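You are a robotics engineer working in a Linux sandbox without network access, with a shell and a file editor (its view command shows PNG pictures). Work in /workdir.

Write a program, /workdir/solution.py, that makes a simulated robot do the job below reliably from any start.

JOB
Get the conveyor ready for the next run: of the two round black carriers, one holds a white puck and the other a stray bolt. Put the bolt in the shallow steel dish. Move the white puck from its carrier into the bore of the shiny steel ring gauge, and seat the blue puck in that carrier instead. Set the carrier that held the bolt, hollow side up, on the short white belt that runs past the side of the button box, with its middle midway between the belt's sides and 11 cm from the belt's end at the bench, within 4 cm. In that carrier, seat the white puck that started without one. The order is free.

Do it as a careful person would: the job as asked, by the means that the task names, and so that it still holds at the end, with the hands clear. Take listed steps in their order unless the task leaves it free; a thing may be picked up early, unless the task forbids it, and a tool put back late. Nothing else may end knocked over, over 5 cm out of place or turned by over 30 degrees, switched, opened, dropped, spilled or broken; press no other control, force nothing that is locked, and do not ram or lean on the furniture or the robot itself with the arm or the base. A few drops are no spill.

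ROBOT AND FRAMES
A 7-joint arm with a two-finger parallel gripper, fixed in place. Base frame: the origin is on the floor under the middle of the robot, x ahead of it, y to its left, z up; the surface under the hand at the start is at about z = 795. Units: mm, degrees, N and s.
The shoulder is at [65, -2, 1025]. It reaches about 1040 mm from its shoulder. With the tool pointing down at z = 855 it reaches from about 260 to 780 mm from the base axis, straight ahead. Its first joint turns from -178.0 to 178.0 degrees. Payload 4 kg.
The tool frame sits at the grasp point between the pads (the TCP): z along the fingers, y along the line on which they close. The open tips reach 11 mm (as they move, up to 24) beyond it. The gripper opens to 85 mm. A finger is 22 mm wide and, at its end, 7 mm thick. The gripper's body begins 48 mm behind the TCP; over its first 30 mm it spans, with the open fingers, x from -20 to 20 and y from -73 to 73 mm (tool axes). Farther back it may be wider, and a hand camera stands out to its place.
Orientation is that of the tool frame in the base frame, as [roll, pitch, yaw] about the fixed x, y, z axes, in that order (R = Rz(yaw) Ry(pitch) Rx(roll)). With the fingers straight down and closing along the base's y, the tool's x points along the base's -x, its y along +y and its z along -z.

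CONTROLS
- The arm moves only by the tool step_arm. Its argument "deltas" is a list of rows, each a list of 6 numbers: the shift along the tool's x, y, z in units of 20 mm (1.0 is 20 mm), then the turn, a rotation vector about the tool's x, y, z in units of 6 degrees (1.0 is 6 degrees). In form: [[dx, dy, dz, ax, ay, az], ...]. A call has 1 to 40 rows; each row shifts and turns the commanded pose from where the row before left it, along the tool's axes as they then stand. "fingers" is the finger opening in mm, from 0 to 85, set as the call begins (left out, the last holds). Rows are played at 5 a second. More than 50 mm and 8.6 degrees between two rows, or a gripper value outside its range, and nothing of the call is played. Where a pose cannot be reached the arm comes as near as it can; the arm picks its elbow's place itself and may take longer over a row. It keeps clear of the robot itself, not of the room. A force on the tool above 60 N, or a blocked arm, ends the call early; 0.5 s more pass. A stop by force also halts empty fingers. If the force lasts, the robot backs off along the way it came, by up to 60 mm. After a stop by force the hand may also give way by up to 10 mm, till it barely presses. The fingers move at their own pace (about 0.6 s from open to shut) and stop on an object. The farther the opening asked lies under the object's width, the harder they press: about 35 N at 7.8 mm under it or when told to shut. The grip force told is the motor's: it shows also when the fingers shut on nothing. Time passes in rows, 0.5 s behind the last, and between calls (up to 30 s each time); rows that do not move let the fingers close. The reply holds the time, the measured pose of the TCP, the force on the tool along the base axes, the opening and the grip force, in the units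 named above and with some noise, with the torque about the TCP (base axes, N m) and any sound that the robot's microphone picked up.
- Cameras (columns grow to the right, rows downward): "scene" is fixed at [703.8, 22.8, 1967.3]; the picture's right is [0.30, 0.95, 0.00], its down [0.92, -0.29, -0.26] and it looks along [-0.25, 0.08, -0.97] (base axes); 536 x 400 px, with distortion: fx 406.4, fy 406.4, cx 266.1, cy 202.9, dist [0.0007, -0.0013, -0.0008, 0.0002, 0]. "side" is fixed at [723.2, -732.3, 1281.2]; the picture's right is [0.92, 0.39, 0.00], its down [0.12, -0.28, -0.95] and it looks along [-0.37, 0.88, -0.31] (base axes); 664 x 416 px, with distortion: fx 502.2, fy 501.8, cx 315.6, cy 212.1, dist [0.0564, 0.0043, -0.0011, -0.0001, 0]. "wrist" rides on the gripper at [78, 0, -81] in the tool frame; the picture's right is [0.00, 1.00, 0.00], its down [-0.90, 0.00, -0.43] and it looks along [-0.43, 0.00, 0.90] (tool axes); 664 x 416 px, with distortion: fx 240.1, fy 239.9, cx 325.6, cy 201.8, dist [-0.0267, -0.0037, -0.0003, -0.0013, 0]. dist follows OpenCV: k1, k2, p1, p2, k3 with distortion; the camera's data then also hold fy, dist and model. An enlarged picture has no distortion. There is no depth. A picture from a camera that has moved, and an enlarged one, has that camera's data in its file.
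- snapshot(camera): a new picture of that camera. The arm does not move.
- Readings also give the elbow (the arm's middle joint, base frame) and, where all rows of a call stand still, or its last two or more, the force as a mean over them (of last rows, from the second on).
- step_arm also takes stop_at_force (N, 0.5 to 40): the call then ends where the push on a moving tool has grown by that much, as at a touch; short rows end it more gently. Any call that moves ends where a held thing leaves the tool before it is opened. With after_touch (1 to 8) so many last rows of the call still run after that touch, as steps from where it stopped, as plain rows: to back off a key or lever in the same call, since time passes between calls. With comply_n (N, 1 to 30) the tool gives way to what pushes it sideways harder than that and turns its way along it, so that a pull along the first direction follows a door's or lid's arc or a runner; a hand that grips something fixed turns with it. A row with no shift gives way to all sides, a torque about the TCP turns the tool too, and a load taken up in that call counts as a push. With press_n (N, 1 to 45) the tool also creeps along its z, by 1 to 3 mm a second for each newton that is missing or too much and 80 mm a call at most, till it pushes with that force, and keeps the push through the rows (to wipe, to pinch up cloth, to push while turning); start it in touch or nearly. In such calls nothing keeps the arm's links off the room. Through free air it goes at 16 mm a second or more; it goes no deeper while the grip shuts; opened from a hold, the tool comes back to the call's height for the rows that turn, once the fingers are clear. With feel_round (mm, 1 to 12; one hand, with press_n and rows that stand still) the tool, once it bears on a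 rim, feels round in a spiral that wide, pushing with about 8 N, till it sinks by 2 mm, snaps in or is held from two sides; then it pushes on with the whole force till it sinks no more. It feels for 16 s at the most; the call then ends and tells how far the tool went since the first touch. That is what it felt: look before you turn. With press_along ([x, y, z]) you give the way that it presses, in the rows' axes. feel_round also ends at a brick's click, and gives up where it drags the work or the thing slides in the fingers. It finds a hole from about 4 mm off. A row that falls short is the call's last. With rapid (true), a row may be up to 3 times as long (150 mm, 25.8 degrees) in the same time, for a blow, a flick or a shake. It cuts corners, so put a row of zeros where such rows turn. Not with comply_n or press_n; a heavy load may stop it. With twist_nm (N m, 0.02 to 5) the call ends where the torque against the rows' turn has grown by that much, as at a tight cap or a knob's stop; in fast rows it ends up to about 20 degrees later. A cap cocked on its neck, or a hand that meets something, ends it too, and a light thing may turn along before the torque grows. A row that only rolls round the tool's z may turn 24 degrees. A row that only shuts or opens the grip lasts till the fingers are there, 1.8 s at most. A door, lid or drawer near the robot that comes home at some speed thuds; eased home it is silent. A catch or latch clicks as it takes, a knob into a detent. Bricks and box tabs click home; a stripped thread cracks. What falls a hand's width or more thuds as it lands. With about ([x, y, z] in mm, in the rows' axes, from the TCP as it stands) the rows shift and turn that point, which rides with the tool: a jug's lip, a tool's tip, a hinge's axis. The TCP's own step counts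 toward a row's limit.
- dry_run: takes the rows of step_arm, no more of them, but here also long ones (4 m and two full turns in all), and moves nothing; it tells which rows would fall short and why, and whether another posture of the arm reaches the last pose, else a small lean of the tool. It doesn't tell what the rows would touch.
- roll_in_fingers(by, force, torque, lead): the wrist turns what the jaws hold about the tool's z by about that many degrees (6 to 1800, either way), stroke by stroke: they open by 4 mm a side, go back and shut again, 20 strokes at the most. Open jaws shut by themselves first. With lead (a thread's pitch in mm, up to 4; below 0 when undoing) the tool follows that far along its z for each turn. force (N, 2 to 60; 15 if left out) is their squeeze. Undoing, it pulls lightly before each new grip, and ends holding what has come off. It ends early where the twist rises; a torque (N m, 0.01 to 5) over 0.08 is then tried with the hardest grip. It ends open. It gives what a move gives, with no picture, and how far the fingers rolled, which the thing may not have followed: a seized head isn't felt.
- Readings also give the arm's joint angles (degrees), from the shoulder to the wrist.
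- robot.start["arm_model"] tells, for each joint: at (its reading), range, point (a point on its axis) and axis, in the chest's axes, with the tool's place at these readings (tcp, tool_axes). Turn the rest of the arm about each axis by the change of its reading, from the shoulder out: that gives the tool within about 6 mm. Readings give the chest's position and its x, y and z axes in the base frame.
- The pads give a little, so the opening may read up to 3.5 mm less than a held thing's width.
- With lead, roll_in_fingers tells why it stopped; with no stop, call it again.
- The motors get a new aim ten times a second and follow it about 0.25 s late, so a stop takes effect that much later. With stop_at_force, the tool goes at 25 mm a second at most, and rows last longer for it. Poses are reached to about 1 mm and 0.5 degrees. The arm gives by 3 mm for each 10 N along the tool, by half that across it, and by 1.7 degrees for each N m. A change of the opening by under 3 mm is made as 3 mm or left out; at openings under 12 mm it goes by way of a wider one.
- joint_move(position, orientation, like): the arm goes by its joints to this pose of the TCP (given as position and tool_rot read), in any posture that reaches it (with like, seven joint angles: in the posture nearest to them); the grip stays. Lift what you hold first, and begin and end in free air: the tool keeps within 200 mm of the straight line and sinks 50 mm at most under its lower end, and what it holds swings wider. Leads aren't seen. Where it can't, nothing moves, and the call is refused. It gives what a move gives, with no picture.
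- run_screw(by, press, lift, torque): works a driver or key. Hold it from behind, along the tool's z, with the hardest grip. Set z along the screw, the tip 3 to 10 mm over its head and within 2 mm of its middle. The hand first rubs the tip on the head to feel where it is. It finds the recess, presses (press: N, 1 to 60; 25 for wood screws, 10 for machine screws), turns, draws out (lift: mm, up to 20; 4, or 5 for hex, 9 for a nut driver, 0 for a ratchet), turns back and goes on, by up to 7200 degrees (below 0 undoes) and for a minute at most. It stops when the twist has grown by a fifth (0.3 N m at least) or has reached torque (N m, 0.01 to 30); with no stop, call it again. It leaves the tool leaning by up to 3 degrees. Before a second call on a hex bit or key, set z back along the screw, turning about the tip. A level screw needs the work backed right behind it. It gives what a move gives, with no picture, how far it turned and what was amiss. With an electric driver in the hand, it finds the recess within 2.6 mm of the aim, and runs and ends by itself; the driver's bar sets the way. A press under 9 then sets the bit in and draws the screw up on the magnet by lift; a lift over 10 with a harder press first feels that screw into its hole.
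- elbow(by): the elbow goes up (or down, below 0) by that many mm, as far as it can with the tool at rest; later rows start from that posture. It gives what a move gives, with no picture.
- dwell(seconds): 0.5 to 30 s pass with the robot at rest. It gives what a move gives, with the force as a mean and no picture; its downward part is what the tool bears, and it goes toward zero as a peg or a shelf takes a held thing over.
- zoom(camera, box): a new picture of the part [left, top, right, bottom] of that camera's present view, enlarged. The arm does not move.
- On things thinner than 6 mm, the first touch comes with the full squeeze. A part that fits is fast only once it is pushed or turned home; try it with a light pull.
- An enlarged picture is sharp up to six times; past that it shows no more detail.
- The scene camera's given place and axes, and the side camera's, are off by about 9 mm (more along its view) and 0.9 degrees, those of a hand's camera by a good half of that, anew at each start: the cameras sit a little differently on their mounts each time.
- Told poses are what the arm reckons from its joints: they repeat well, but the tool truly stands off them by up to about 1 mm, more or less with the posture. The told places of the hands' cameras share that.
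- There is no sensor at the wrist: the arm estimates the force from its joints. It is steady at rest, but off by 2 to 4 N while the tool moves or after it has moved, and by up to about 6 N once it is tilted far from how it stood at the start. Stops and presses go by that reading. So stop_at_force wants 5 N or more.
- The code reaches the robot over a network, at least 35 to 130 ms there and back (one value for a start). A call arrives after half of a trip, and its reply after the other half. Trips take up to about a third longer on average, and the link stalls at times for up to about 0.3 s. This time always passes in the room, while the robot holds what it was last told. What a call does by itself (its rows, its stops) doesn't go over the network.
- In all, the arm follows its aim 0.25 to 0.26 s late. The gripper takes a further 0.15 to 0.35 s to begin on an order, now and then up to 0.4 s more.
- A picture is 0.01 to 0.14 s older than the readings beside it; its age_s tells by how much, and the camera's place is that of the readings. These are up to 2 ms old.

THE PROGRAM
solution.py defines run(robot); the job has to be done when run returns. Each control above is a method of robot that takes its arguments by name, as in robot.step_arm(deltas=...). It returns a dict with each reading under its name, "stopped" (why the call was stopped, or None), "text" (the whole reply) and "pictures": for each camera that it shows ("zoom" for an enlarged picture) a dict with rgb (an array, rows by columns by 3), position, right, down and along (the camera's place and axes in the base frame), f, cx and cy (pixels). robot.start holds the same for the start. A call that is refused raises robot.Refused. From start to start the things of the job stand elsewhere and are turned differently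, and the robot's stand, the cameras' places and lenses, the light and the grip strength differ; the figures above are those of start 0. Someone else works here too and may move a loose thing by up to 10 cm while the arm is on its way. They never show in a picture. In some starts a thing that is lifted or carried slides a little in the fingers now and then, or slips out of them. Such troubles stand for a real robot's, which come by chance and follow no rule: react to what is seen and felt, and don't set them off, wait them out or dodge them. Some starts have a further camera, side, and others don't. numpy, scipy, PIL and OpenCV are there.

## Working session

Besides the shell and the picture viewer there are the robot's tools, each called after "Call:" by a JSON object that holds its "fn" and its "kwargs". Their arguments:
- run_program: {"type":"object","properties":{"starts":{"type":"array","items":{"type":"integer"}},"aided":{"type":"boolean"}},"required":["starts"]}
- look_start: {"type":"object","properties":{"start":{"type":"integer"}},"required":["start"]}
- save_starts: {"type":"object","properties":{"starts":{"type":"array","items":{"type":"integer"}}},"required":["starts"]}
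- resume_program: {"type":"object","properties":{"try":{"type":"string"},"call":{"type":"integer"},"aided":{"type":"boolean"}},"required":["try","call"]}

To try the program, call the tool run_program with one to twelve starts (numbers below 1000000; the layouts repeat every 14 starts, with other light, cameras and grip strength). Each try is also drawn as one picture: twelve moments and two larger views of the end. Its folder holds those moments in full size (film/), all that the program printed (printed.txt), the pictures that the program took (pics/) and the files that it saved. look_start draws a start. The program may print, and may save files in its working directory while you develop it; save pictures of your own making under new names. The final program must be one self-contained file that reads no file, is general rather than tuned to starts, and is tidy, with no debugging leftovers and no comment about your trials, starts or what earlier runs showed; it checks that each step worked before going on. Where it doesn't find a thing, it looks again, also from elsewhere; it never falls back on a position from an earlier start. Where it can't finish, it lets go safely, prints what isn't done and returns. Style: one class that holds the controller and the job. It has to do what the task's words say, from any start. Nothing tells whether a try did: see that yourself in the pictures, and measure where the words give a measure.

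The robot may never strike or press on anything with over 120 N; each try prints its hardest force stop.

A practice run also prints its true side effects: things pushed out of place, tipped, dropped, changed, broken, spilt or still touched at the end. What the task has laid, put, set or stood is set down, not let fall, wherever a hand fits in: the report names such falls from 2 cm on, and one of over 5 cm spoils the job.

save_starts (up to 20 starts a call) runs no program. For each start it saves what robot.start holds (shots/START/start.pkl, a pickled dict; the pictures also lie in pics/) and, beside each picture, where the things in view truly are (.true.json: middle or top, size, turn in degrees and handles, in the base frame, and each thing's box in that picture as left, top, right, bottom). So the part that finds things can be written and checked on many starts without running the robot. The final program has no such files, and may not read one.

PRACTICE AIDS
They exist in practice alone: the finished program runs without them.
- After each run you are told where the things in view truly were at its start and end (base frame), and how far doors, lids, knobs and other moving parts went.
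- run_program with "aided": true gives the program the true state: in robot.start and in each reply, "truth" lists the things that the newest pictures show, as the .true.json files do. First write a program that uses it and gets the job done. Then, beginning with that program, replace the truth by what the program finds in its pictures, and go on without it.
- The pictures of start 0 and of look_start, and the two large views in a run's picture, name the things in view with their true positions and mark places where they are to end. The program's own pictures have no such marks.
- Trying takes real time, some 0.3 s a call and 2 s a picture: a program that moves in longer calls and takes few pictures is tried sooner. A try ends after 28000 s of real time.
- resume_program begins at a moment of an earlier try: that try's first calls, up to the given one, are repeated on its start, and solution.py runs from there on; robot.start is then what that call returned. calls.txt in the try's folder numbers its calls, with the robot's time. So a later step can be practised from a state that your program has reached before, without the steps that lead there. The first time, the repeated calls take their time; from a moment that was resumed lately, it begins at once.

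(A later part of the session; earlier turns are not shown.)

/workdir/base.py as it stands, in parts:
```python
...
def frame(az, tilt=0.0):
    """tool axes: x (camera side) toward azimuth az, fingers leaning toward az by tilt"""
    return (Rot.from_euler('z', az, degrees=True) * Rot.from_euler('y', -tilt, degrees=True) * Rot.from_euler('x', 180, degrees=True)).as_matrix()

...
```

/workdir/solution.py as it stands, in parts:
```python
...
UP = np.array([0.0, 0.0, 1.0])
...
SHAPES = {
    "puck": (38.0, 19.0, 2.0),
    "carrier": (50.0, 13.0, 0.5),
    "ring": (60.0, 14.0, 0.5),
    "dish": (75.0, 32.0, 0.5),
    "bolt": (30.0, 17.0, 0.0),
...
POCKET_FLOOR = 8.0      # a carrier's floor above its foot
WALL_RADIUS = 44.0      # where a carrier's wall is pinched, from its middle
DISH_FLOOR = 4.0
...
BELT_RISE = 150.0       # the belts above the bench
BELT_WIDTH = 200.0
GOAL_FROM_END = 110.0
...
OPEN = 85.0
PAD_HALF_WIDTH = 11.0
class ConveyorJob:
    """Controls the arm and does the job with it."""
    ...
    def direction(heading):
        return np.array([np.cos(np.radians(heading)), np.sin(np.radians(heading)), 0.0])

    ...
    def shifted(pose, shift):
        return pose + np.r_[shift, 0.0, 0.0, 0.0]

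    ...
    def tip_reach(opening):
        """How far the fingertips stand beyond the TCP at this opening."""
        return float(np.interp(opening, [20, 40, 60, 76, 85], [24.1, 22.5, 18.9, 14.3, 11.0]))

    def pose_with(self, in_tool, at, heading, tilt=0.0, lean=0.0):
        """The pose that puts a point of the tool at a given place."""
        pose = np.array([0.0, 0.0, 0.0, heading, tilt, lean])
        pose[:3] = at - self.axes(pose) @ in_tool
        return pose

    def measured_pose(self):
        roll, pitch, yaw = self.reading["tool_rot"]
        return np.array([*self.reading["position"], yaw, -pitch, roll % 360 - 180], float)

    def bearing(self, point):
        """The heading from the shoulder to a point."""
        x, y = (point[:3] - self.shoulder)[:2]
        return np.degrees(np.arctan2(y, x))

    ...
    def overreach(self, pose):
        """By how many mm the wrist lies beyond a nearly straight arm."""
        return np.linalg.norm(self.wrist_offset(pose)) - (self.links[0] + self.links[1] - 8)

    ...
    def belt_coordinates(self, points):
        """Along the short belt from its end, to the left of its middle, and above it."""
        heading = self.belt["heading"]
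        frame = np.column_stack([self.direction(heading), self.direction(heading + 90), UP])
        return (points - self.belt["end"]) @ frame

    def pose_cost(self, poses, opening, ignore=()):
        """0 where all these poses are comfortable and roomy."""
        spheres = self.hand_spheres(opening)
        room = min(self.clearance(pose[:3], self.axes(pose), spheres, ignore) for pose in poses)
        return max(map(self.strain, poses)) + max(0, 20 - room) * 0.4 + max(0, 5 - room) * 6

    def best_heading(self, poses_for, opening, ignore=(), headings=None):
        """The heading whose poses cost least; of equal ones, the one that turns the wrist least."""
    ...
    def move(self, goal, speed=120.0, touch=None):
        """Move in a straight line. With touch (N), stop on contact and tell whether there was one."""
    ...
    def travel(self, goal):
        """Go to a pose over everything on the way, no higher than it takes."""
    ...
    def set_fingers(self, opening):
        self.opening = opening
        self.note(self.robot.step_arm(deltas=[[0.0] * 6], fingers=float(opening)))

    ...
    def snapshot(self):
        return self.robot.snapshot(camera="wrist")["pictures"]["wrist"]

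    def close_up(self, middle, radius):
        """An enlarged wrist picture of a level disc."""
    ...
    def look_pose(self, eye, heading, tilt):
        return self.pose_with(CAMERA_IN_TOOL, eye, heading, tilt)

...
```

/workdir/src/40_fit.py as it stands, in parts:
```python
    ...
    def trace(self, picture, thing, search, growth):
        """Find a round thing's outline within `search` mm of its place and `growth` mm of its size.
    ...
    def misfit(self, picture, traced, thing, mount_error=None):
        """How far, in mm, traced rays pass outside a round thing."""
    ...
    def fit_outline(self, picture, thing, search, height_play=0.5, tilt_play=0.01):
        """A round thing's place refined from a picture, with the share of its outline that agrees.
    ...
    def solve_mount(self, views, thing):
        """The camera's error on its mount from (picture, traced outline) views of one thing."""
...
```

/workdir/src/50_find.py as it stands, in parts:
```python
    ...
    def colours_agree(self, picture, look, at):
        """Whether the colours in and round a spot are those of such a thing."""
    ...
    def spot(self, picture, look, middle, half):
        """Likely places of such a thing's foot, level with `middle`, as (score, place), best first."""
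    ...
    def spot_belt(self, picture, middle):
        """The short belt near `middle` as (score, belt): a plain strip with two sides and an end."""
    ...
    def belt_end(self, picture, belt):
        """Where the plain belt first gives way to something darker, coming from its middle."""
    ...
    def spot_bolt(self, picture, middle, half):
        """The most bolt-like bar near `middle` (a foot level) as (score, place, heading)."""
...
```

```bash
cd /workdir; cat > src/60_look.py <<'E'
    # ------------------------------------------------------------------ keeping track of things

    def bench_views(self):
        """Viewpoints over the bench as (eye, tilt): first its middle, then farther out."""
        places = [(400, 200), (400, 450), (400, -50), (520, 200), (400, -300), (400, 650), (520, -100),
                  (520, 450)]
        return [(np.array([x, y, self.bench + 470]), 14) for x, y in places]

    def conveyor_views(self):
        places = [(590, 200), (590, 380), (590, 0), (680, 250), (500, 200)]
        return [(np.array([x, y, self.bench + BELT_RISE + 335]), 30) for x, y in places]

    def view_from(self, eye, tilt):
        self.travel(self.look_pose(eye, 0.0, tilt))
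        return self.snapshot()

    def survey_bench(self):
        """Find the loose things on the bench."""
        wanted = {"bolt carrier": ("carrier", "carrier"), "dish": ("dish", "dish"),
                  "ring gauge": ("ring", "ring"), "blue puck": ("puck", "blue"),
                  "loose white puck": ("puck", "white")}
        scores = {}
        for index, view in enumerate(self.bench_views()):
            picture = self.view_from(*view)
            for name, (shape, look) in wanted.items():
                for score, at in self.spot(picture, look, np.array([*view[0][:2], self.bench]), 400):
                    if score > scores.get(name, 0) and self.may_lie(name, at):
                        scores[name] = score
                        self.things[name] = {"shape": shape, "look": look, "at": at}
            if index >= 2 and all(scores.get(name, 0) > 0.72 for name in wanted):
                return
        missing = [name for name in wanted if name not in scores]
        if missing:
            raise RuntimeError("cannot find the " + ", ".join(missing))

    def survey_conveyor(self):
        """Find the short belt, and the loaded carrier on the conveyor."""
        level = self.bench + BELT_RISE
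        for eye, tilt in self.conveyor_views():
            picture = self.view_from(eye, tilt)
            middle = np.array([eye[0] + 120, eye[1], level])
            if not self.belt:
                score, belt = self.spot_belt(picture, middle)
                self.belt = belt if score > 0.5 else None
            pucks = [at for _, at in self.spot(picture, "white", middle + POCKET_FLOOR * UP, 300)
                     if self.belt and self.belt_coordinates(at)[0] > 0]
            if pucks:
                break
        else:
            raise RuntimeError("cannot find the short belt and the loaded carrier")
        self.things["carried white puck"] = {"shape": "puck", "look": "white", "at": pucks[0]}
        self.things["belt carrier"] = {"shape": "carrier", "look": "carrier",
                                       "at": pucks[0] - POCKET_FLOOR * UP}
        picture = self.view_from(self.belt["end"] + [-15, 0, 280], 24)
        score, belt = self.spot_belt(picture, self.belt["end"])
        if score > 0.4 and np.linalg.norm(belt["end"] - self.belt["end"]) < 40:
            self.belt = belt
        self.belt["end"] = self.belt_end(picture, self.belt)

    def calibrate(self):
        """Measure how the wrist camera sits, from one carrier seen in several hand poses."""
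        name = "bolt carrier"
        plan = [(-90, 30, 330, 0), (-90, 30, 200, 35), (-90, 30, 200, -35), (-90, 30, 170, 0),
                (0, 0, 200, 0), (90, 0, 200, 0), (90, 40, 180, 0)]
        views = []
        for turn, tilt, height, aside in plan:
            carrier = self.things[name]
            heading = self.bearing(carrier["at"]) + turn
            eye = (carrier["at"] + (height + 13) * UP + aside * self.direction(heading + 90)
                   + max(0, 25 - tilt) * self.direction(heading))
            pose = self.look_pose(eye, heading, tilt)
            if self.pose_cost([pose], OPEN) > 8:
                continue
            self.travel(pose)
            picture = self.close_up(carrier["at"] + 13 * UP, 75)
            seen = self.fit_outline(picture, carrier, 18, height_play=10)
            if seen["support"] < 0.8:
                self.search(name)
                raise RuntimeError("the carrier is not where it was")
            rays, on_top = self.trace(picture, seen, 0.6, 0.4)
            close = np.abs(self.misfit(picture, (rays, on_top), seen)) < 0.4
            views.append((picture, (rays[close], on_top[close])))
            error, carrier, worst = self.solve_mount(views, carrier)
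            if worst > 0.7:
                raise RuntimeError("the views of the carrier disagree")
            self.mount_error, self.things[name] = error, carrier
        if len(views) < 4:
            raise RuntimeError("too few views to calibrate the camera")

    def may_lie(self, name, at):
        """Whether a sighting is in the working area and is not just some other known thing."""
        if at[0] < 150 or np.linalg.norm(at[:2]) > 1000:
            return False
        look = self.things[name]["look"] if name in self.things else None
        return not any(other != name and thing["look"] == look and not thing.get("lost")
                       and np.linalg.norm((thing["at"] - at)[:2]) < 45
                       for other, thing in self.things.items())

    def on_conveyor(self, at):
        if not self.belt:
            return False
        along, across, _ = self.belt_coordinates(at)
        return along > 0 and across > -BELT_WIDTH / 2

    def sighting(self, picture, name, half):
        """The named thing's foot as a picture shows it round its last place, or None."""
        thing, hits = self.things[name], []
        for raised in (False, True):
            middle = np.array([*thing["at"][:2], self.bench + raised * BELT_RISE])
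            if thing["shape"] == "bolt":
                score, at, _ = self.spot_bolt(picture, middle, min(half, 200))
                spots = [(score, at)] if score > 0.4 else []
            else:
                spots = self.spot(picture, thing["look"], middle, half)
            hits += [(score, at) for score, at in spots
                     if self.on_conveyor(at) == raised and self.may_lie(name, at)]
        return max(hits, key=lambda hit: hit[0])[1] if hits else None

    def search(self, name):
        """Find a thing again: from above its last place, then from all over the cell."""
        thing = self.things[name]
        eye = np.array([*thing["at"][:2], self.bench + 360 + 80 * self.on_conveyor(thing["at"])])
        tilt = 35 if self.on_conveyor(thing["at"]) else 20
        near = self.raised(self.look_pose(eye, self.best_heading(
            lambda heading: [self.look_pose(eye, heading, tilt)], OPEN), tilt), 0)
        views = self.bench_views() + self.conveyor_views()
        views.sort(key=lambda view: np.linalg.norm((view[0] - eye)[:2]))
        for index, pose in enumerate([near] + [self.look_pose(at, 0.0, tilt) for at, tilt in views]):
            self.travel(pose)
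            at = self.sighting(self.snapshot(), name, 500 if index else 160)
            if at is not None:
                thing.update(at=at, up=UP, lost=False)
                return
        raise RuntimeError(f"cannot find the {name}")

    def measure(self, name, search=10.0, height_play=3.0, tilt_play=0.01, support=0.55):
        """Refine a round thing's place from where the hand is; tell whether it was seen there."""
        thing = self.things[name]
        radius, height, _ = SHAPES[thing["shape"]]
        picture = self.close_up(thing["at"] + height * UP, radius + search + 6)
        seen = self.fit_outline(picture, dict(thing, up=UP), search, height_play, tilt_play)
        if seen["support"] < support or not self.colours_agree(picture, thing["look"], seen["at"]):
            return False
        thing.update(seen)
        return True

    def inspect(self, name, poses_for, opening=OPEN, ignore=(), **options):
        """Go to the first of poses_for(thing's foot, heading) and measure the thing; return the heading."""
        for _ in range(3):
            if self.things[name].get("lost"):
                self.search(name)
            at = self.things[name]["at"]
            heading = self.best_heading(lambda heading: poses_for(at, heading), opening, (name, *ignore))
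            self.travel(self.raised(poses_for(at, heading)[0], 0))
            if self.measure(name, **options):
                return heading
            self.things[name]["lost"] = True
        raise RuntimeError(f"cannot make out the {name}")

E
cat > src/70_hand.py <<'E'
    # ------------------------------------------------------------------ picking up and setting down

    def grip(self, name, narrowest, widest):
        """Shut the fingers on a thing and take it over as the hand's load."""
        self.set_fingers(0)
        width = self.reading["gripper_width"]
        if not narrowest <= width <= widest:
            self.things[name]["lost"] = True
            raise RuntimeError(f"the fingers did not close on the {name}")
        thing, pose = self.things.pop(name), self.measured_pose()
        axes = self.axes(pose)
        self.held = dict(thing, name=name, width=width, at=(thing["at"] - pose[:3]) @ axes,
                         up=thing.get("up", UP) @ axes)
        self.move(self.shifted(self.pose, 30 * UP), speed=60)

    def load_place(self):
        """The held thing in the base frame."""
        pose = self.measured_pose()
        axes = self.axes(pose)
        return dict(self.held, at=pose[:3] + axes @ self.held["at"], up=axes @ self.held["up"])

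    def lose_load(self):
        name = self.held["name"]
        self.things[name] = dict(self.load_place(), up=UP, lost=True)
        self.things[name]["at"][2] = self.bench + BELT_RISE * self.on_conveyor(self.things[name]["at"])
        self.held = None
        raise RuntimeError(f"the {name} slipped out of the fingers")

    def release(self, opening):
        """Open the fingers and rise clear of what they held."""
        self.things[self.held["name"]] = dict(self.load_place(), up=UP)
        self.held = None
        self.set_fingers(opening)
        self.move(self.raised(self.pose, self.pose[2] + 30), speed=60)

    def level_pose(self, at, heading):
        """The pose that holds the load level with its foot at a place."""
        x, y, z = self.held["up"]
        return self.pose_with(self.held["at"], at, heading, np.degrees(np.arcsin(x)),
                              np.degrees(np.arctan2(-y, -z)))

    def measure_load(self, picture=None, search=10.0):
        """See how the load sits in the fingers now; tell whether it could be made out."""
        load = self.load_place()
        radius, height, _ = SHAPES[load["shape"]]
        picture = picture or self.close_up(load["at"] + height * load["up"], radius + search + 4)
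        seen = self.fit_outline(picture, load, search, height_play=4, tilt_play=8)
        if seen["support"] < 0.45:
            return False
        pose = self.measured_pose()
        axes = self.axes(pose)
        self.held.update(at=(seen["at"] - pose[:3]) @ axes, up=seen["up"] @ axes)
        return True

    def puck_grasp(self, at, heading, tilt):
        """The pads' lowest corners sit just high enough on the puck to clear a carrier's rim."""
        corner = np.array([-PAD_HALF_WIDTH, 0.0, self.tip_reach(75)])
        return self.pose_with(corner, at + 7.0 * UP - 3 * self.direction(heading), heading, tilt)

    def tilt_to_reach(self, *places):
        """The hand's tilt at which it can bring a puck over all of these places."""
        for tilt in range(30, 56):
            if all(self.overreach(self.puck_grasp(at + 70 * UP, self.bearing(at), tilt)) < -8
                   for at in places):
                break
        return float(tilt)

    def pick_puck(self, name, destination):
        self.set_fingers(OPEN)
        tilt = self.tilt_to_reach(self.things[name]["at"], destination)
        under = [other for other, thing in self.things.items()
                 if np.linalg.norm((thing["at"] - self.things[name]["at"])[:2]) < 20]
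        if self.on_conveyor(self.things[name]["at"]):
            under.append("conveyor")

        def poses_for(at, heading):
            return [self.look_pose(at + 185 * UP, heading, tilt), self.puck_grasp(at, heading, tilt)]

        heading = self.inspect(name, poses_for, ignore=under)
        at = self.things[name]["at"]
        grasp = self.puck_grasp(at, heading, tilt)
        self.move(self.shifted(grasp, 20 * UP))
        blocked = self.move(grasp, speed=20, touch=8)
        if blocked or not self.measure(name, search=6, height_play=1):
            self.things[name]["lost"] = True
            raise RuntimeError(f"the {name} is not between the fingers")
        if np.linalg.norm(self.things[name]["at"] - at) > 3.5:
            raise RuntimeError(f"the {name} has shifted")
        self.grip(name, 70, 80)
        self.measure_load()

    def seat_puck(self, target, floor):
        """Lower the held puck into a carrier or the ring, whose floor lies this far above its foot."""
        rim = SHAPES[self.things[target]["shape"]][1]

        def poses_for(at, heading):
            hover = self.level_pose(at + (rim + 5) * UP, heading)
            return [self.shifted(hover, 70 * UP - 105 * self.direction(heading)), hover]

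        ignore = ["conveyor"] if self.on_conveyor(self.things[target]["at"]) else []
        heading = self.inspect(target, poses_for, self.held["width"], ignore, height_play=0.7)
        self.move(self.level_pose(self.things[target]["at"] + (rim + 25) * UP, heading))
        self.measure_load()
        self.move(self.level_pose(self.things[target]["at"] + (rim + 5) * UP, heading), speed=40)
        for _ in range(4):
            thing = self.things[target]
            picture = self.close_up(thing["at"] + rim * UP, SHAPES[thing["shape"]][0] + 8)
            seen = self.fit_outline(picture, thing, 3.0, height_play=0.2)
            if seen["support"] < 0.25 or not self.measure_load(picture, search=5):
                raise RuntimeError(f"cannot line the puck up with the {target}")
            thing.update(seen)
            error = self.level_pose(thing["at"] + (rim + 5) * UP, heading) - self.measured_pose()
            error[3] = 0
            if np.linalg.norm(error[:2]) < 0.35 and np.abs(error[4:]).max() < 1.0:
                break
            self.move(self.pose + error)
        drop = self.load_place()["at"][2] - self.things[target]["at"][2] - floor
        self.move(self.shifted(self.pose, -(drop + 4) * UP), speed=8, touch=8)
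        depth = self.things[target]["at"][2] + rim - self.load_place()["at"][2]
        if depth < 3:
            raise RuntimeError(f"the puck stays on the rim of the {target}")
        self.release(OPEN)

    def seated(self, name, target, floor):
        """Look at a puck from above; return how far it stands above the target's floor, if in it."""
        tilt = self.tilt_to_reach(self.things[name]["at"])
        self.inspect(name, lambda at, heading: [self.look_pose(at + 200 * UP, heading, tilt)],
                     tilt_play=5)
        if not self.measure(target, search=4, height_play=0.5):
            return None
        offset = self.things[name]["at"] - self.things[target]["at"] - floor * UP
        return offset[2] if np.linalg.norm(offset[:2]) < 2.5 else None

    def pick_bolt(self):
        self.set_fingers(OPEN)
        bolt = self.things["bolt"]
        if bolt.get("lost"):
            self.search("bolt")
        under = [name for name, thing in self.things.items()
                 if np.linalg.norm((thing["at"] - bolt["at"])[:2]) < 45]

        def poses_for(heading):
            eye = bolt["at"] + 190 * UP + 45 * self.direction(heading)
            return [self.look_pose(eye, heading, 0), self.pose_with(24 * UP, bolt["at"], heading)]

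        def look():
            score, at, heading = self.spot_bolt(self.close_up(bolt["at"], 65), bolt["at"], 25)
            if score < 0.35:
                bolt["lost"] = True
                raise RuntimeError("the bolt is not where it was")
            bolt["at"] = at
            return heading

        self.travel(poses_for(self.best_heading(poses_for, OPEN, under))[0])
        lie = look()
        heading = self.best_heading(poses_for, 32, under, headings=(lie, lie - 180))
        self.travel(poses_for(heading)[0])
        heading += (look() - heading + 90) % 180 - 90
        self.set_fingers(32)
        grasp = self.pose_with(self.tip_reach(32) * UP, bolt["at"], heading)
        self.move(self.shifted(grasp, 25 * UP))
        self.move(self.shifted(grasp, 4 * UP), speed=25, touch=8) or self.move(
            self.shifted(grasp, -8 * UP), speed=8, touch=8)
        self.move(self.shifted(self.pose, 2.0 * UP))
        self.grip("bolt", 5, 21)

    def pick_carrier(self, name):
        """Pinch a carrier's wall, with one finger in its hollow."""
        self.set_fingers(OPEN)

        def grasp_at(at, heading, side):
            return self.pose_with(np.array([0, side * WALL_RADIUS, self.tip_reach(22)]),
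                                  at + POCKET_FLOOR * UP, heading)

        def side_for(at, heading):
            return min((1, -1), key=lambda side: self.pose_cost([grasp_at(at, heading, side)], 24, [name]))

        def poses_for(at, heading):
            return [self.look_pose(at + 200 * UP + 25 * self.direction(heading), heading, 0),
                    grasp_at(at, heading, side_for(at, heading))]

        heading = self.inspect(name, poses_for, 24, height_play=1)
        at = self.things[name]["at"]
        grasp = grasp_at(at, heading, side_for(at, heading))
        self.set_fingers(24)
        self.move(self.shifted(grasp, 14 * UP))
        self.move(self.shifted(grasp, -4 * UP), speed=8, touch=8)
        if abs(self.measured_pose()[2] - grasp[2]) > 2.5:
            self.things[name]["lost"] = True
            raise RuntimeError(f"the finger did not land in the {name}'s hollow")
        self.move(self.shifted(self.pose, 0.4 * UP))
        self.grip(name, 6, 17)
        self.measure_load()

    def set_down(self, pose, opening):
        """Bring the load over a pose, lower it till it rests, and let go."""
        self.travel(self.raised(pose, pose[2] + 30))
        self.move(self.shifted(pose, 10 * UP), speed=25, touch=8) or self.move(
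            self.shifted(pose, -10 * UP), speed=8, touch=7)
        self.release(opening)

E
cat > src/80_job.py <<'E'
    # ------------------------------------------------------------------ the job

    def survey(self):
        self.survey_bench()
        self.survey_conveyor()

    def bolt_to_dish(self):
        if not self.held:
            if "bolt" not in self.things:
                self.things["bolt"] = {"shape": "bolt", "look": "bolt",
                                       "at": self.things["bolt carrier"]["at"] + POCKET_FLOOR * UP}
            self.pick_bolt()

        def poses_for(at, heading):
            rest = self.level_pose(at + DISH_FLOOR * UP, heading)
            return [self.look_pose(at + 260 * UP - 20 * self.direction(heading), heading, 0), rest]

        heading = self.inspect("dish", poses_for, 12, height_play=1, support=0.4)
        self.set_down(self.level_pose(self.things["dish"]["at"] + DISH_FLOOR * UP, heading), 32)

    def carrier_to_belt(self):
        name = "bolt carrier"
        if not self.held:
            self.pick_carrier(name)
        goal = self.belt["end"] + GOAL_FROM_END * self.direction(self.belt["heading"])
        side = np.sign(self.held["at"][1])
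        pose = self.level_pose(goal, self.bearing(goal) + 90 * side)
        while self.overreach(self.shifted(pose, 8 * UP)) > 0:
            near_edge = self.held["at"] - [0, side * 50, 0]
            pose = self.pose_with(near_edge, goal - 50 * self.direction(self.bearing(goal)),
                                  pose[3], pose[4], pose[5] + side * 0.5)
        self.set_down(pose, 24)

    def puck_into(self, name, target, floor):
        if not self.held:
            self.pick_puck(name, self.things[target]["at"])
        self.seat_puck(target, floor)
        print("height over floor", self.seated(name, target, floor))

    def attempt(self, step, *arguments):
        """Run a step, starting it afresh after each mishap."""
        for _ in range(5):
            try:
                return step(*arguments)
            except (RuntimeError, self.robot.Refused) as trouble:
                print(f"{step.__name__}: {trouble}")
                self.back_off()
        raise RuntimeError(step.__name__)

    def back_off(self):
        if not self.held and self.reading["grasp_force"] > 5 and self.reading["gripper_width"] > 3:
            self.set_fingers(min(OPEN, self.reading["gripper_width"] + 14))
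        self.move(self.raised(self.pose, self.pose[2] + 35), speed=60)

    def run(self):
        self.attempt(self.survey)
        self.attempt(self.calibrate)
        self.attempt(self.bolt_to_dish)
        self.attempt(self.carrier_to_belt)
        self.attempt(self.puck_into, "loose white puck", "bolt carrier", POCKET_FLOOR)
        self.attempt(self.puck_into, "carried white puck", "ring gauge", 0.0)
        self.attempt(self.puck_into, "blue puck", "belt carrier", POCKET_FLOOR)


E
cat > src/final_tail.py <<'E'
def run(robot):
    ConveyorJob(robot).run()
E
cat > src/dev_tail.py <<'E'
import functools, time as _time, pickle as _pickle, traceback as _tb
np.set_printoptions(precision=2, suppress=True, linewidth=200)
_LOG = open('dev.log', 'w'); _N = {'calls': 0, 'pics': 2, 'depth': 0}
def _log(*a):
    print('  ' * _N['depth'] + ' '.join(str(x) for x in a), file=_LOG, flush=True)
def _short(v):
    if isinstance(v, dict):
        if 'rgb' in v: return 'pic'
        return '{' + ' '.join(f'{k}={_short(v[k])}' for k in ('shape', 'at', 'up', 'support', 'end', 'heading') if k in v) + '}'
    if isinstance(v, (tuple, list)): return '(' + ', '.join(_short(x) for x in v) + ')'
    if callable(v): return '.'
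    if isinstance(v, float): return '%.2f' % v
    return str(v)
class _Robot:
    def __init__(s, robot): s._r = robot; s.start = robot.start; s.Refused = robot.Refused
    def __getattr__(s, n):
        def call(**k):
            r = getattr(s._r, n)(**k); _N['calls'] += 1
            if 'position' in r:
                _log(f"#{_N['calls']} {n}", {a: b for a, b in k.items() if a not in ('deltas', 'like', 'position', 'orientation')} or '', 't', r['clock'], r['position'], r['tool_rot'], 'F', r['ft_force'], 'w', r['gripper_width'], r['grasp_force'],
                     (r['stopped'] or '')[:90], ' '.join(l for l in r['text'].split('\n') if l.startswith(('sound', 'heard', 'out of'))))
            else: _log(f"#{_N['calls']} {n} -> pic {_N['calls'] + 1:03d}")
            if 'truth' in r and r.get('pictures'): _log('   truth', [(t['name'], t['centre'], t.get('tilt')) for t in r['truth'] if t['name'] in ('puck', 'puck carrier', 'bolt', 'ring gauge')])
            return r
        return call
def _wrap(name, inline=False):
    f = getattr(ConveyorJob, name)
    @functools.wraps(f)
    def g(self, *a, **k):
        if inline:
            r = f(self, *a, **k); _log(name, _short(a[1:] if name != 'solve_mount' else ''), '->', _short(r)); return r
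        _log('>', name, _short(a), 'call', _N['calls']); _N['depth'] += 1
        try:
            r = f(self, *a, **k)
            if name in ('measure_load', 'grip'): _log('held', _short(self.held))
            if r is not None: _log('=', _short(r))
            return r
        except Exception as e:
            _log('!!', repr(e)); raise
        finally: _N['depth'] -= 1
    setattr(ConveyorJob, name, g)
for _n in ('fit_outline', 'spot_bolt', 'spot_belt', 'belt_end', 'solve_mount', 'sighting'): _wrap(_n, True)
for _n in ('survey calibrate bolt_to_dish carrier_to_belt puck_into pick_puck pick_bolt pick_carrier seat_puck seated set_down search inspect grip release '
           'measure_load back_off press_home regrasp review bolt_in_dish carrier_on_belt puck_in let_go').split():
    if hasattr(ConveyorJob, _n): _wrap(_n)
def run(robot):
    job = ConveyorJob(_Robot(robot)); t = _time.process_time()
    try: job.run()
    finally:
        _log('things', {k: _short(v) for k, v in job.things.items()}, 'cpu', _time.process_time() - t)
        _pickle.dump(job.mount_error, open('mount.pkl', 'wb'))
E
cat > build.sh <<'E'
cd /workdir/src; cat [0-9]*.py ${1:-dev}_tail.py > ../solution.py; cd ..; python3 -m py_compile solution.py && wc -l solution.py
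E
sh build.sh
```

```text
1054 solution.py
```

Call:
{"fn": "run_program", "kwargs": {"starts": [0], "aided": true}}

```text
start 0: the program crashed; ended at 148 s after 83 calls; force stops 0; side effects: puck is still touched; picture: runs/007_start0/film.png
truly, at the start (base frame, mm): bolt middle [383.0, 40.0, 812.0], turned -90.0 degrees; scrap dish top [475.0, 522.0, 799.0], turned -97.0 degrees; puck middle [746.0, 314.0, 963.0], turned -90.0 degrees; ring gauge bore top [217.0, 109.0, 795.0], turned -91.0 degrees; puck middle [295.0, -134.0, 804.0], turned 88.0 degrees; carrier top [746.0, 314.0, 953.0], turned -90.0 degrees; puck carrier middle [383.0, 40.0, 801.0], turned -90.0 degrees; cross belt start top [750.0, 110.0, 945.0], turned -90.0 degrees; puck middle [406.0, 207.0, 804.0], turned 146.0 degrees; carrier top [383.0, 40.0, 803.0], turned -90.0 degrees; ring gauge middle [217.0, 109.0, 802.0], turned -91.0 degrees
truly, at the end (base frame, mm): bolt middle [475.0, 519.0, 808.0], turned -131.0 degrees; scrap dish top [475.0, 522.0, 799.0], turned -97.0 degrees; puck middle [746.0, 314.0, 963.0], turned -90.0 degrees; ring gauge bore top [217.0, 109.0, 795.0], turned -91.0 degrees; puck middle [295.0, -134.0, 804.0], turned 88.0 degrees; carrier top [746.0, 314.0, 953.0], turned -90.0 degrees; puck carrier middle [747.0, 111.0, 951.0], turned 1.0 degrees; cross belt start top [750.0, 110.0, 945.0], turned -90.0 degrees; puck middle [746.0, 111.0, 994.0], turned 94.0 degrees; carrier top [747.0, 111.0, 953.0], turned 1.0 degrees; puck carrier middle [746.0, 314.0, 952.0], turned -90.0 degrees; direction switch middle [740.0, -170.0, 881.0], turned to -30.0 degrees (shut -30.0, open 30.0); start button middle [639.0, -155.0, 874.0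], slid to -0.0 (shut 0.0, open 4.0); stop button middle [639.0, -217.0, 874.0], slid to -0.0 (shut 0.0, open 4.0); camera hold switch middle [740.0, -265.0, 881.0], turned to -30.0 degrees (shut -30.0, open 30.0); motor encoder lead middle [1097.0, -35.0, 854.0]
truly, parts that move: start button slides from 0 (shut) to 4 (open) mm: -0 at the start, -0 to -0 on the way, -0 at the end; stop button slides from 0 (shut) to 4 (open) mm: -0 at the start, -0 to -0 on the way, -0 at the end; direction switch turns from -30 (shut) to 30 (open) degrees: -30 at the start, -30 to -30 on the way, -30 at the end; reset button slides from 0 (shut) to 4 (open) mm: -0 at the start, -0 to -0 on the way, -0 at the end; jog button slides from 0 (shut) to 4 (open) mm: -0 at the start, -0 to -0 on the way, -0 at the end; camera hold switch turns from -30 (shut) to 30 (open) degrees: -30 at the start, -30 to -30 on the way, -30 at the end
puck_into: the arm did not get there (out of reach)
Traceback (most recent call last):
  File "solution.py", line 983, in attempt
    return step(*arguments)
  File "solution.py", line 1037, in g
    r = f(self, *a, **k)
  File "solution.py", line 976, in puck_into
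    self.seat_puck(target, floor)
    ~~~~~~~~~~~~~~^^^^^^^^^^^^^^^
  File "solution.py", line 1037, in g
    r = f(self, *a, **k)
  File "solution.py", line 856, in seat_puck
    self.move(self.shifted(self.pose, -(drop + 4) * UP), speed=8, touch=8)
    ~~~~~~~~~^^^^^^^^^^^^^^^^^^^^^^^^^^^^^^^^^^^^^^^^^^^^^^^^^^^^^^^^^^^^^
  File "solution.py", line 228, in move
    raise RuntimeError(f"the arm did not get there ({stopped or 'out of reach'})")
RuntimeError: the arm did not get there (out of reach)

During handling of the above exception, another exception occurred:

Traceback (most recent call last):
  File "solution.py", line 1051, in run
    try: job.run()
         ~~~~~~~^^
  File "solution.py", line 999, in run
    self.attempt(self.puck_into, "loose white puck", "bolt carrier", POCKET_FLOOR)
    ~~~~~~~~~~~~^^^^^^^^^^^^^^^^^^^^^^^^^^^^^^^^^^^^^^^^^^^^^^^^^^^^^^^^^^^^^^^^^^
  File "solution.py", line 986, in attempt
    self.back_off()
    ~~~~~~~~~~~~~^^
  File "solution.py", line 1037, in g
    r = f(self, *a, **k)
  File "solution.py", line 992, in back_off
    self.move(self.raised(self.pose, self.pose[2] + 35), speed=60)
    ~~~~~~~~~^^^^^^^^^^^^^^^^^^^^^^^^^^^^^^^^^^^^^^^^^^^^^^^^^^^^^
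  File "solution.py", line 228, in move
    raise RuntimeError(f"the arm did not get there ({stopped or 'out of reach'})")
RuntimeError: the arm did not get there (out of reach)
```

```bash
cd /workdir; ls; ls runs; wc -l src/*; tail -60 runs/007_start0/dev.log
```

```text
__pycache__
base.py
build.sh
data.py
gather.py
mont.py
my
pics
runs
shots
solution.py
src
start0
summ.py
t_belt.py
t_bolt.py
t_cal.py
t_det.py
t_dish.py
vis.py
002_start0
003_start0
004_start1
004_start3
004_start4
004_start7
005_start4
006_start1
006_start11
006_start14
006_start20
006_start7
006_start9
007_start0
   55 src/00_head.py
  136 src/10_arm.py
   80 src/20_move.py
   55 src/30_cam.py
  108 src/40_fit.py
  145 src/50_find.py
  159 src/60_look.py
  201 src/70_hand.py
   64 src/80_job.py
   51 src/dev_tail.py
    2 src/final_tail.py
   46 src/gather_tail.py
 1102 total
    > inspect (loose white puck, .) call 63
      #64 joint_move  t 128.0 [404.9, 177.6, 995.1] [179.9, -30.0, 80.0] F [-0.7, -0.7, -0.1] w 85.2 0.1  
      #65 step_arm  t 129.8 [404.8, 177.6, 870.5] [180.0, -30.0, 80.0] F [-0.8, -1.5, 1.2] w 85.2 0.1  
      #66 zoom -> pic 067
         truth [('bolt', [475.0, 519.0, 808.0], 0), ('puck', [746.0, 314.0, 963.0], 0), ('puck', [295.0, -134.0, 804.0], 0), ('puck carrier', [748.0, 112.0, 951.0], 0), ('puck', [406.0, 207.0, 804.0], 0), ('ring gauge', [217.0, 109.0, 802.0], 0), ('puck carrier', [746.0, 314.0, 952.0], 0)]
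      fit_outline ({shape=puck at=[410. 204. 795.] up=[0. 0. 1.]}, 10.00, 3.00, 0.01) -> {shape=puck at=[407.32 205.76 794.63] up=[ 0. -0.  1.] support=1.00}
      = 80
    #67 step_arm  t 130.9 [406.3, 205.4, 839.7] [179.9, -29.9, 80.1] F [0.2, -0.8, -0.4] w 85.2 0.0  
    #68 step_arm {'stop_at_force': 8} t 132.4 [406.7, 205.3, 819.7] [179.9, -30.0, 80.0] F [-0.5, -0.1, 0.4] w 85.2 0.1  
    #69 zoom -> pic 070
       truth [('bolt', [475.0, 519.0, 808.0], 0), ('puck', [746.0, 314.0, 963.0], 0), ('puck', [295.0, -134.0, 804.0], 0), ('puck carrier', [748.0, 112.0, 951.0], 0), ('puck', [406.0, 207.0, 804.0], 0), ('ring gauge', [217.0, 109.0, 802.0], 0), ('puck carrier', [746.0, 314.0, 952.0], 0)]
    fit_outline ({shape=puck at=[407.32 205.76 794.63] up=[0. 0. 1.] support=1.00}, 6, 1, 0.01) -> {shape=puck at=[407.35 206.   794.55] up=[0. 0. 1.] support=0.94}
    > grip (loose white puck, 70, 80) call 69
      #70 step_arm {'fingers': 0.0} t 134.4 [407.7, 205.2, 820.0] [179.7, -30.0, 80.2] F [-0.6, -0.2, 2.9] w 76.0 35.1  
      #71 step_arm  t 135.8 [407.2, 204.7, 849.8] [179.8, -30.0, 80.2] F [-1.4, -1.3, -1.5] w 76.0 34.8  
      held {shape=puck at=[-12.09  -0.6   22.4 ] up=[ 0.5   0.   -0.87] support=0.94}
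    > measure_load () call 71
      #72 zoom -> pic 073
         truth [('bolt', [475.0, 519.0, 808.0], 0), ('puck', [746.0, 314.0, 963.0], 0), ('puck', [295.0, -134.0, 804.0], 0), ('puck carrier', [748.0, 112.0, 951.0], 0), ('puck', [407.0, 206.0, 834.0], 0), ('ring gauge', [217.0, 109.0, 802.0], 0), ('puck carrier', [746.0, 314.0, 952.0], 0)]
      fit_outline ({shape=puck at=[406.81 205.51 824.35] up=[ 0. -0.  1.] support=0.94}, 10.00) -> {shape=puck at=[408.19 204.17 823.95] up=[0.07 0.21 0.97] support=0.87}
      held {shape=puck at=[-13.23   0.99  22.21] up=[ 0.68  0.04 -0.73] support=0.94}
      = True
  > seat_puck (bolt carrier, 8.00) call 72
    > inspect (bolt carrier, ., 76.00, (conveyor)) call 72
      #73 step_arm  t 137.3 [407.1, 204.8, 934.8] [179.8, -30.0, 80.1] F [0.6, -0.9, -0.4] w 76.0 34.4  
      #74 joint_move  t 140.1 [653.1, 58.4, 1057.9] [177.1, -42.7, 30.0] F [-0.6, -0.8, -1.6] w 76.0 34.9  
      #75 zoom -> pic 076
         truth [('bolt', [475.0, 519.0, 808.0], 0), ('puck', [746.0, 314.0, 963.0], 0), ('puck', [295.0, -134.0, 804.0], 0), ('puck carrier', [748.0, 112.0, 951.0], 0), ('puck', [657.0, 61.0, 1043.0], 13), ('puck carrier', [746.0, 314.0, 952.0], 0)]
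      fit_outline ({shape=carrier at=[749.92 111.8  944.93] up=[0. 0. 1.] support=1.00}, 10.00, 0.70, 0.01) -> {shape=carrier at=[748.86 110.32 943.77] up=[0. 0. 1.] support=0.69}
      = 30
    #76 step_arm  t 141.9 [743.0, 109.4, 1007.1] [177.0, -42.7, 30.1] F [0.0, -0.8, -2.6] w 76.0 34.8  
    > measure_load () call 76
      #77 zoom -> pic 078
         truth [('bolt', [475.0, 519.0, 808.0], 0), ('puck', [746.0, 314.0, 963.0], 0), ('puck', [295.0, -134.0, 804.0], 0), ('puck carrier', [748.0, 112.0, 951.0], 0), ('puck', [747.0, 112.0, 992.0], 13), ('puck carrier', [746.0, 314.0, 952.0], 0)]
      fit_outline ({shape=puck at=[748.65 110.19 981.86] up=[0. 0. 1.] support=0.94}, 10.00) -> {shape=puck at=[748.78 110.76 982.09] up=[0.03 0.01 1.  ] support=0.75}
      held {shape=puck at=[-12.78   0.56  22.29] up=[ 0.7   0.04 -0.71] support=0.94}
      = True
    #78 step_arm  t 143.3 [742.4, 108.2, 986.5] [176.9, -44.3, 30.2] F [1.0, -0.8, -1.4] w 76.0 34.9  
    #79 zoom -> pic 080
       truth [('bolt', [475.0, 519.0, 808.0], 0), ('puck', [746.0, 314.0, 963.0], 0), ('puck', [295.0, -134.0, 804.0], 0), ('puck carrier', [748.0, 112.0, 951.0], 0), ('puck', [747.0, 111.0, 972.0], 14), ('puck carrier', [746.0, 314.0, 952.0], 0)]
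    fit_outline ({shape=carrier at=[748.86 110.32 943.77] up=[0. 0. 1.] support=0.69}, 3.00) -> {shape=carrier at=[748.88 109.88 944.11] up=[ 0. -0.  1.] support=0.78}
    > measure_load (pic) call 79
      fit_outline ({shape=puck at=[748.8  109.88 961.66] up=[0. 0. 1.] support=0.94}, 5) -> {shape=puck at=[748.74 109.45 961.52] up=[-0.01  0.    1.  ] support=0.94}
      held {shape=puck at=[-13.08   0.91  22.23] up=[ 0.69  0.03 -0.72] support=0.94}
      = True
    #80 step_arm  t 144.2 [742.6, 108.5, 987.7] [177.4, -43.9, 29.9] F [0.9, -0.5, -1.3] w 76.0 34.6  
    #81 zoom -> pic 082
       truth [('bolt', [475.0, 519.0, 808.0], 0), ('puck', [746.0, 314.0, 963.0], 0), ('puck', [295.0, -134.0, 804.0], 0), ('puck carrier', [748.0, 112.0, 951.0], 0), ('puck', [747.0, 111.0, 973.0], 14), ('puck carrier', [746.0, 314.0, 952.0], 0)]
    fit_outline ({shape=carrier at=[748.88 109.88 944.11] up=[ 0. -0.  1.] support=0.78}, 3.00) -> {shape=carrier at=[748.99 109.92 944.13] up=[ 0. -0.  1.] support=0.78}
    > measure_load (pic) call 81
      fit_outline ({shape=puck at=[748.71 109.8  962.66] up=[-0. -0.  1.] support=0.94}, 5) -> {shape=puck at=[748.9  109.9  962.67] up=[-0. -0.  1.] support=0.93}
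      held {shape=puck at=[-12.92   0.92  22.37] up=[ 0.69  0.03 -0.72] support=0.94}
      = True
    #82 step_arm {'stop_at_force': 8} t 147.0 [743.4, 108.6, 978.7] [177.3, -44.1, 29.9] F [2.2, 0.7, 5.8] w 76.0 35.0  
    !! RuntimeError('the arm did not get there (out of reach)')
  !! RuntimeError('the arm did not get there (out of reach)')
> back_off () call 82
  #83 step_arm  t 148.2 [742.5, 108.4, 1008.3] [177.3, -43.9, 29.9] F [0.1, -1.2, -1.6] w 76.0 34.9  
  !! RuntimeError('the arm did not get there (out of reach)')
things {'dish': '{shape=dish at=[476.74 520.06 793.98] up=[ 0. -0.  1.] support=0.47}', 'ring gauge': '{shape=ring at=[220. 108. 795.]}', 'blue puck': '{shape=puck at=[ 298. -136.  795.]}', 'carried white puck': '{shape=puck at=[750. 310. 953.]}', 'belt carrier': '{shape=carrier at=[750. 310. 945.]}', 'bolt': '{shape=bolt at=[477.02 520.39 798.81] up=[0. 0. 1.]}', 'bolt carrier': '{shape=carrier at=[748.99 109.92 944.13] up=[ 0. -0.  1.] support=0.78}'} cpu 4.158531454
```

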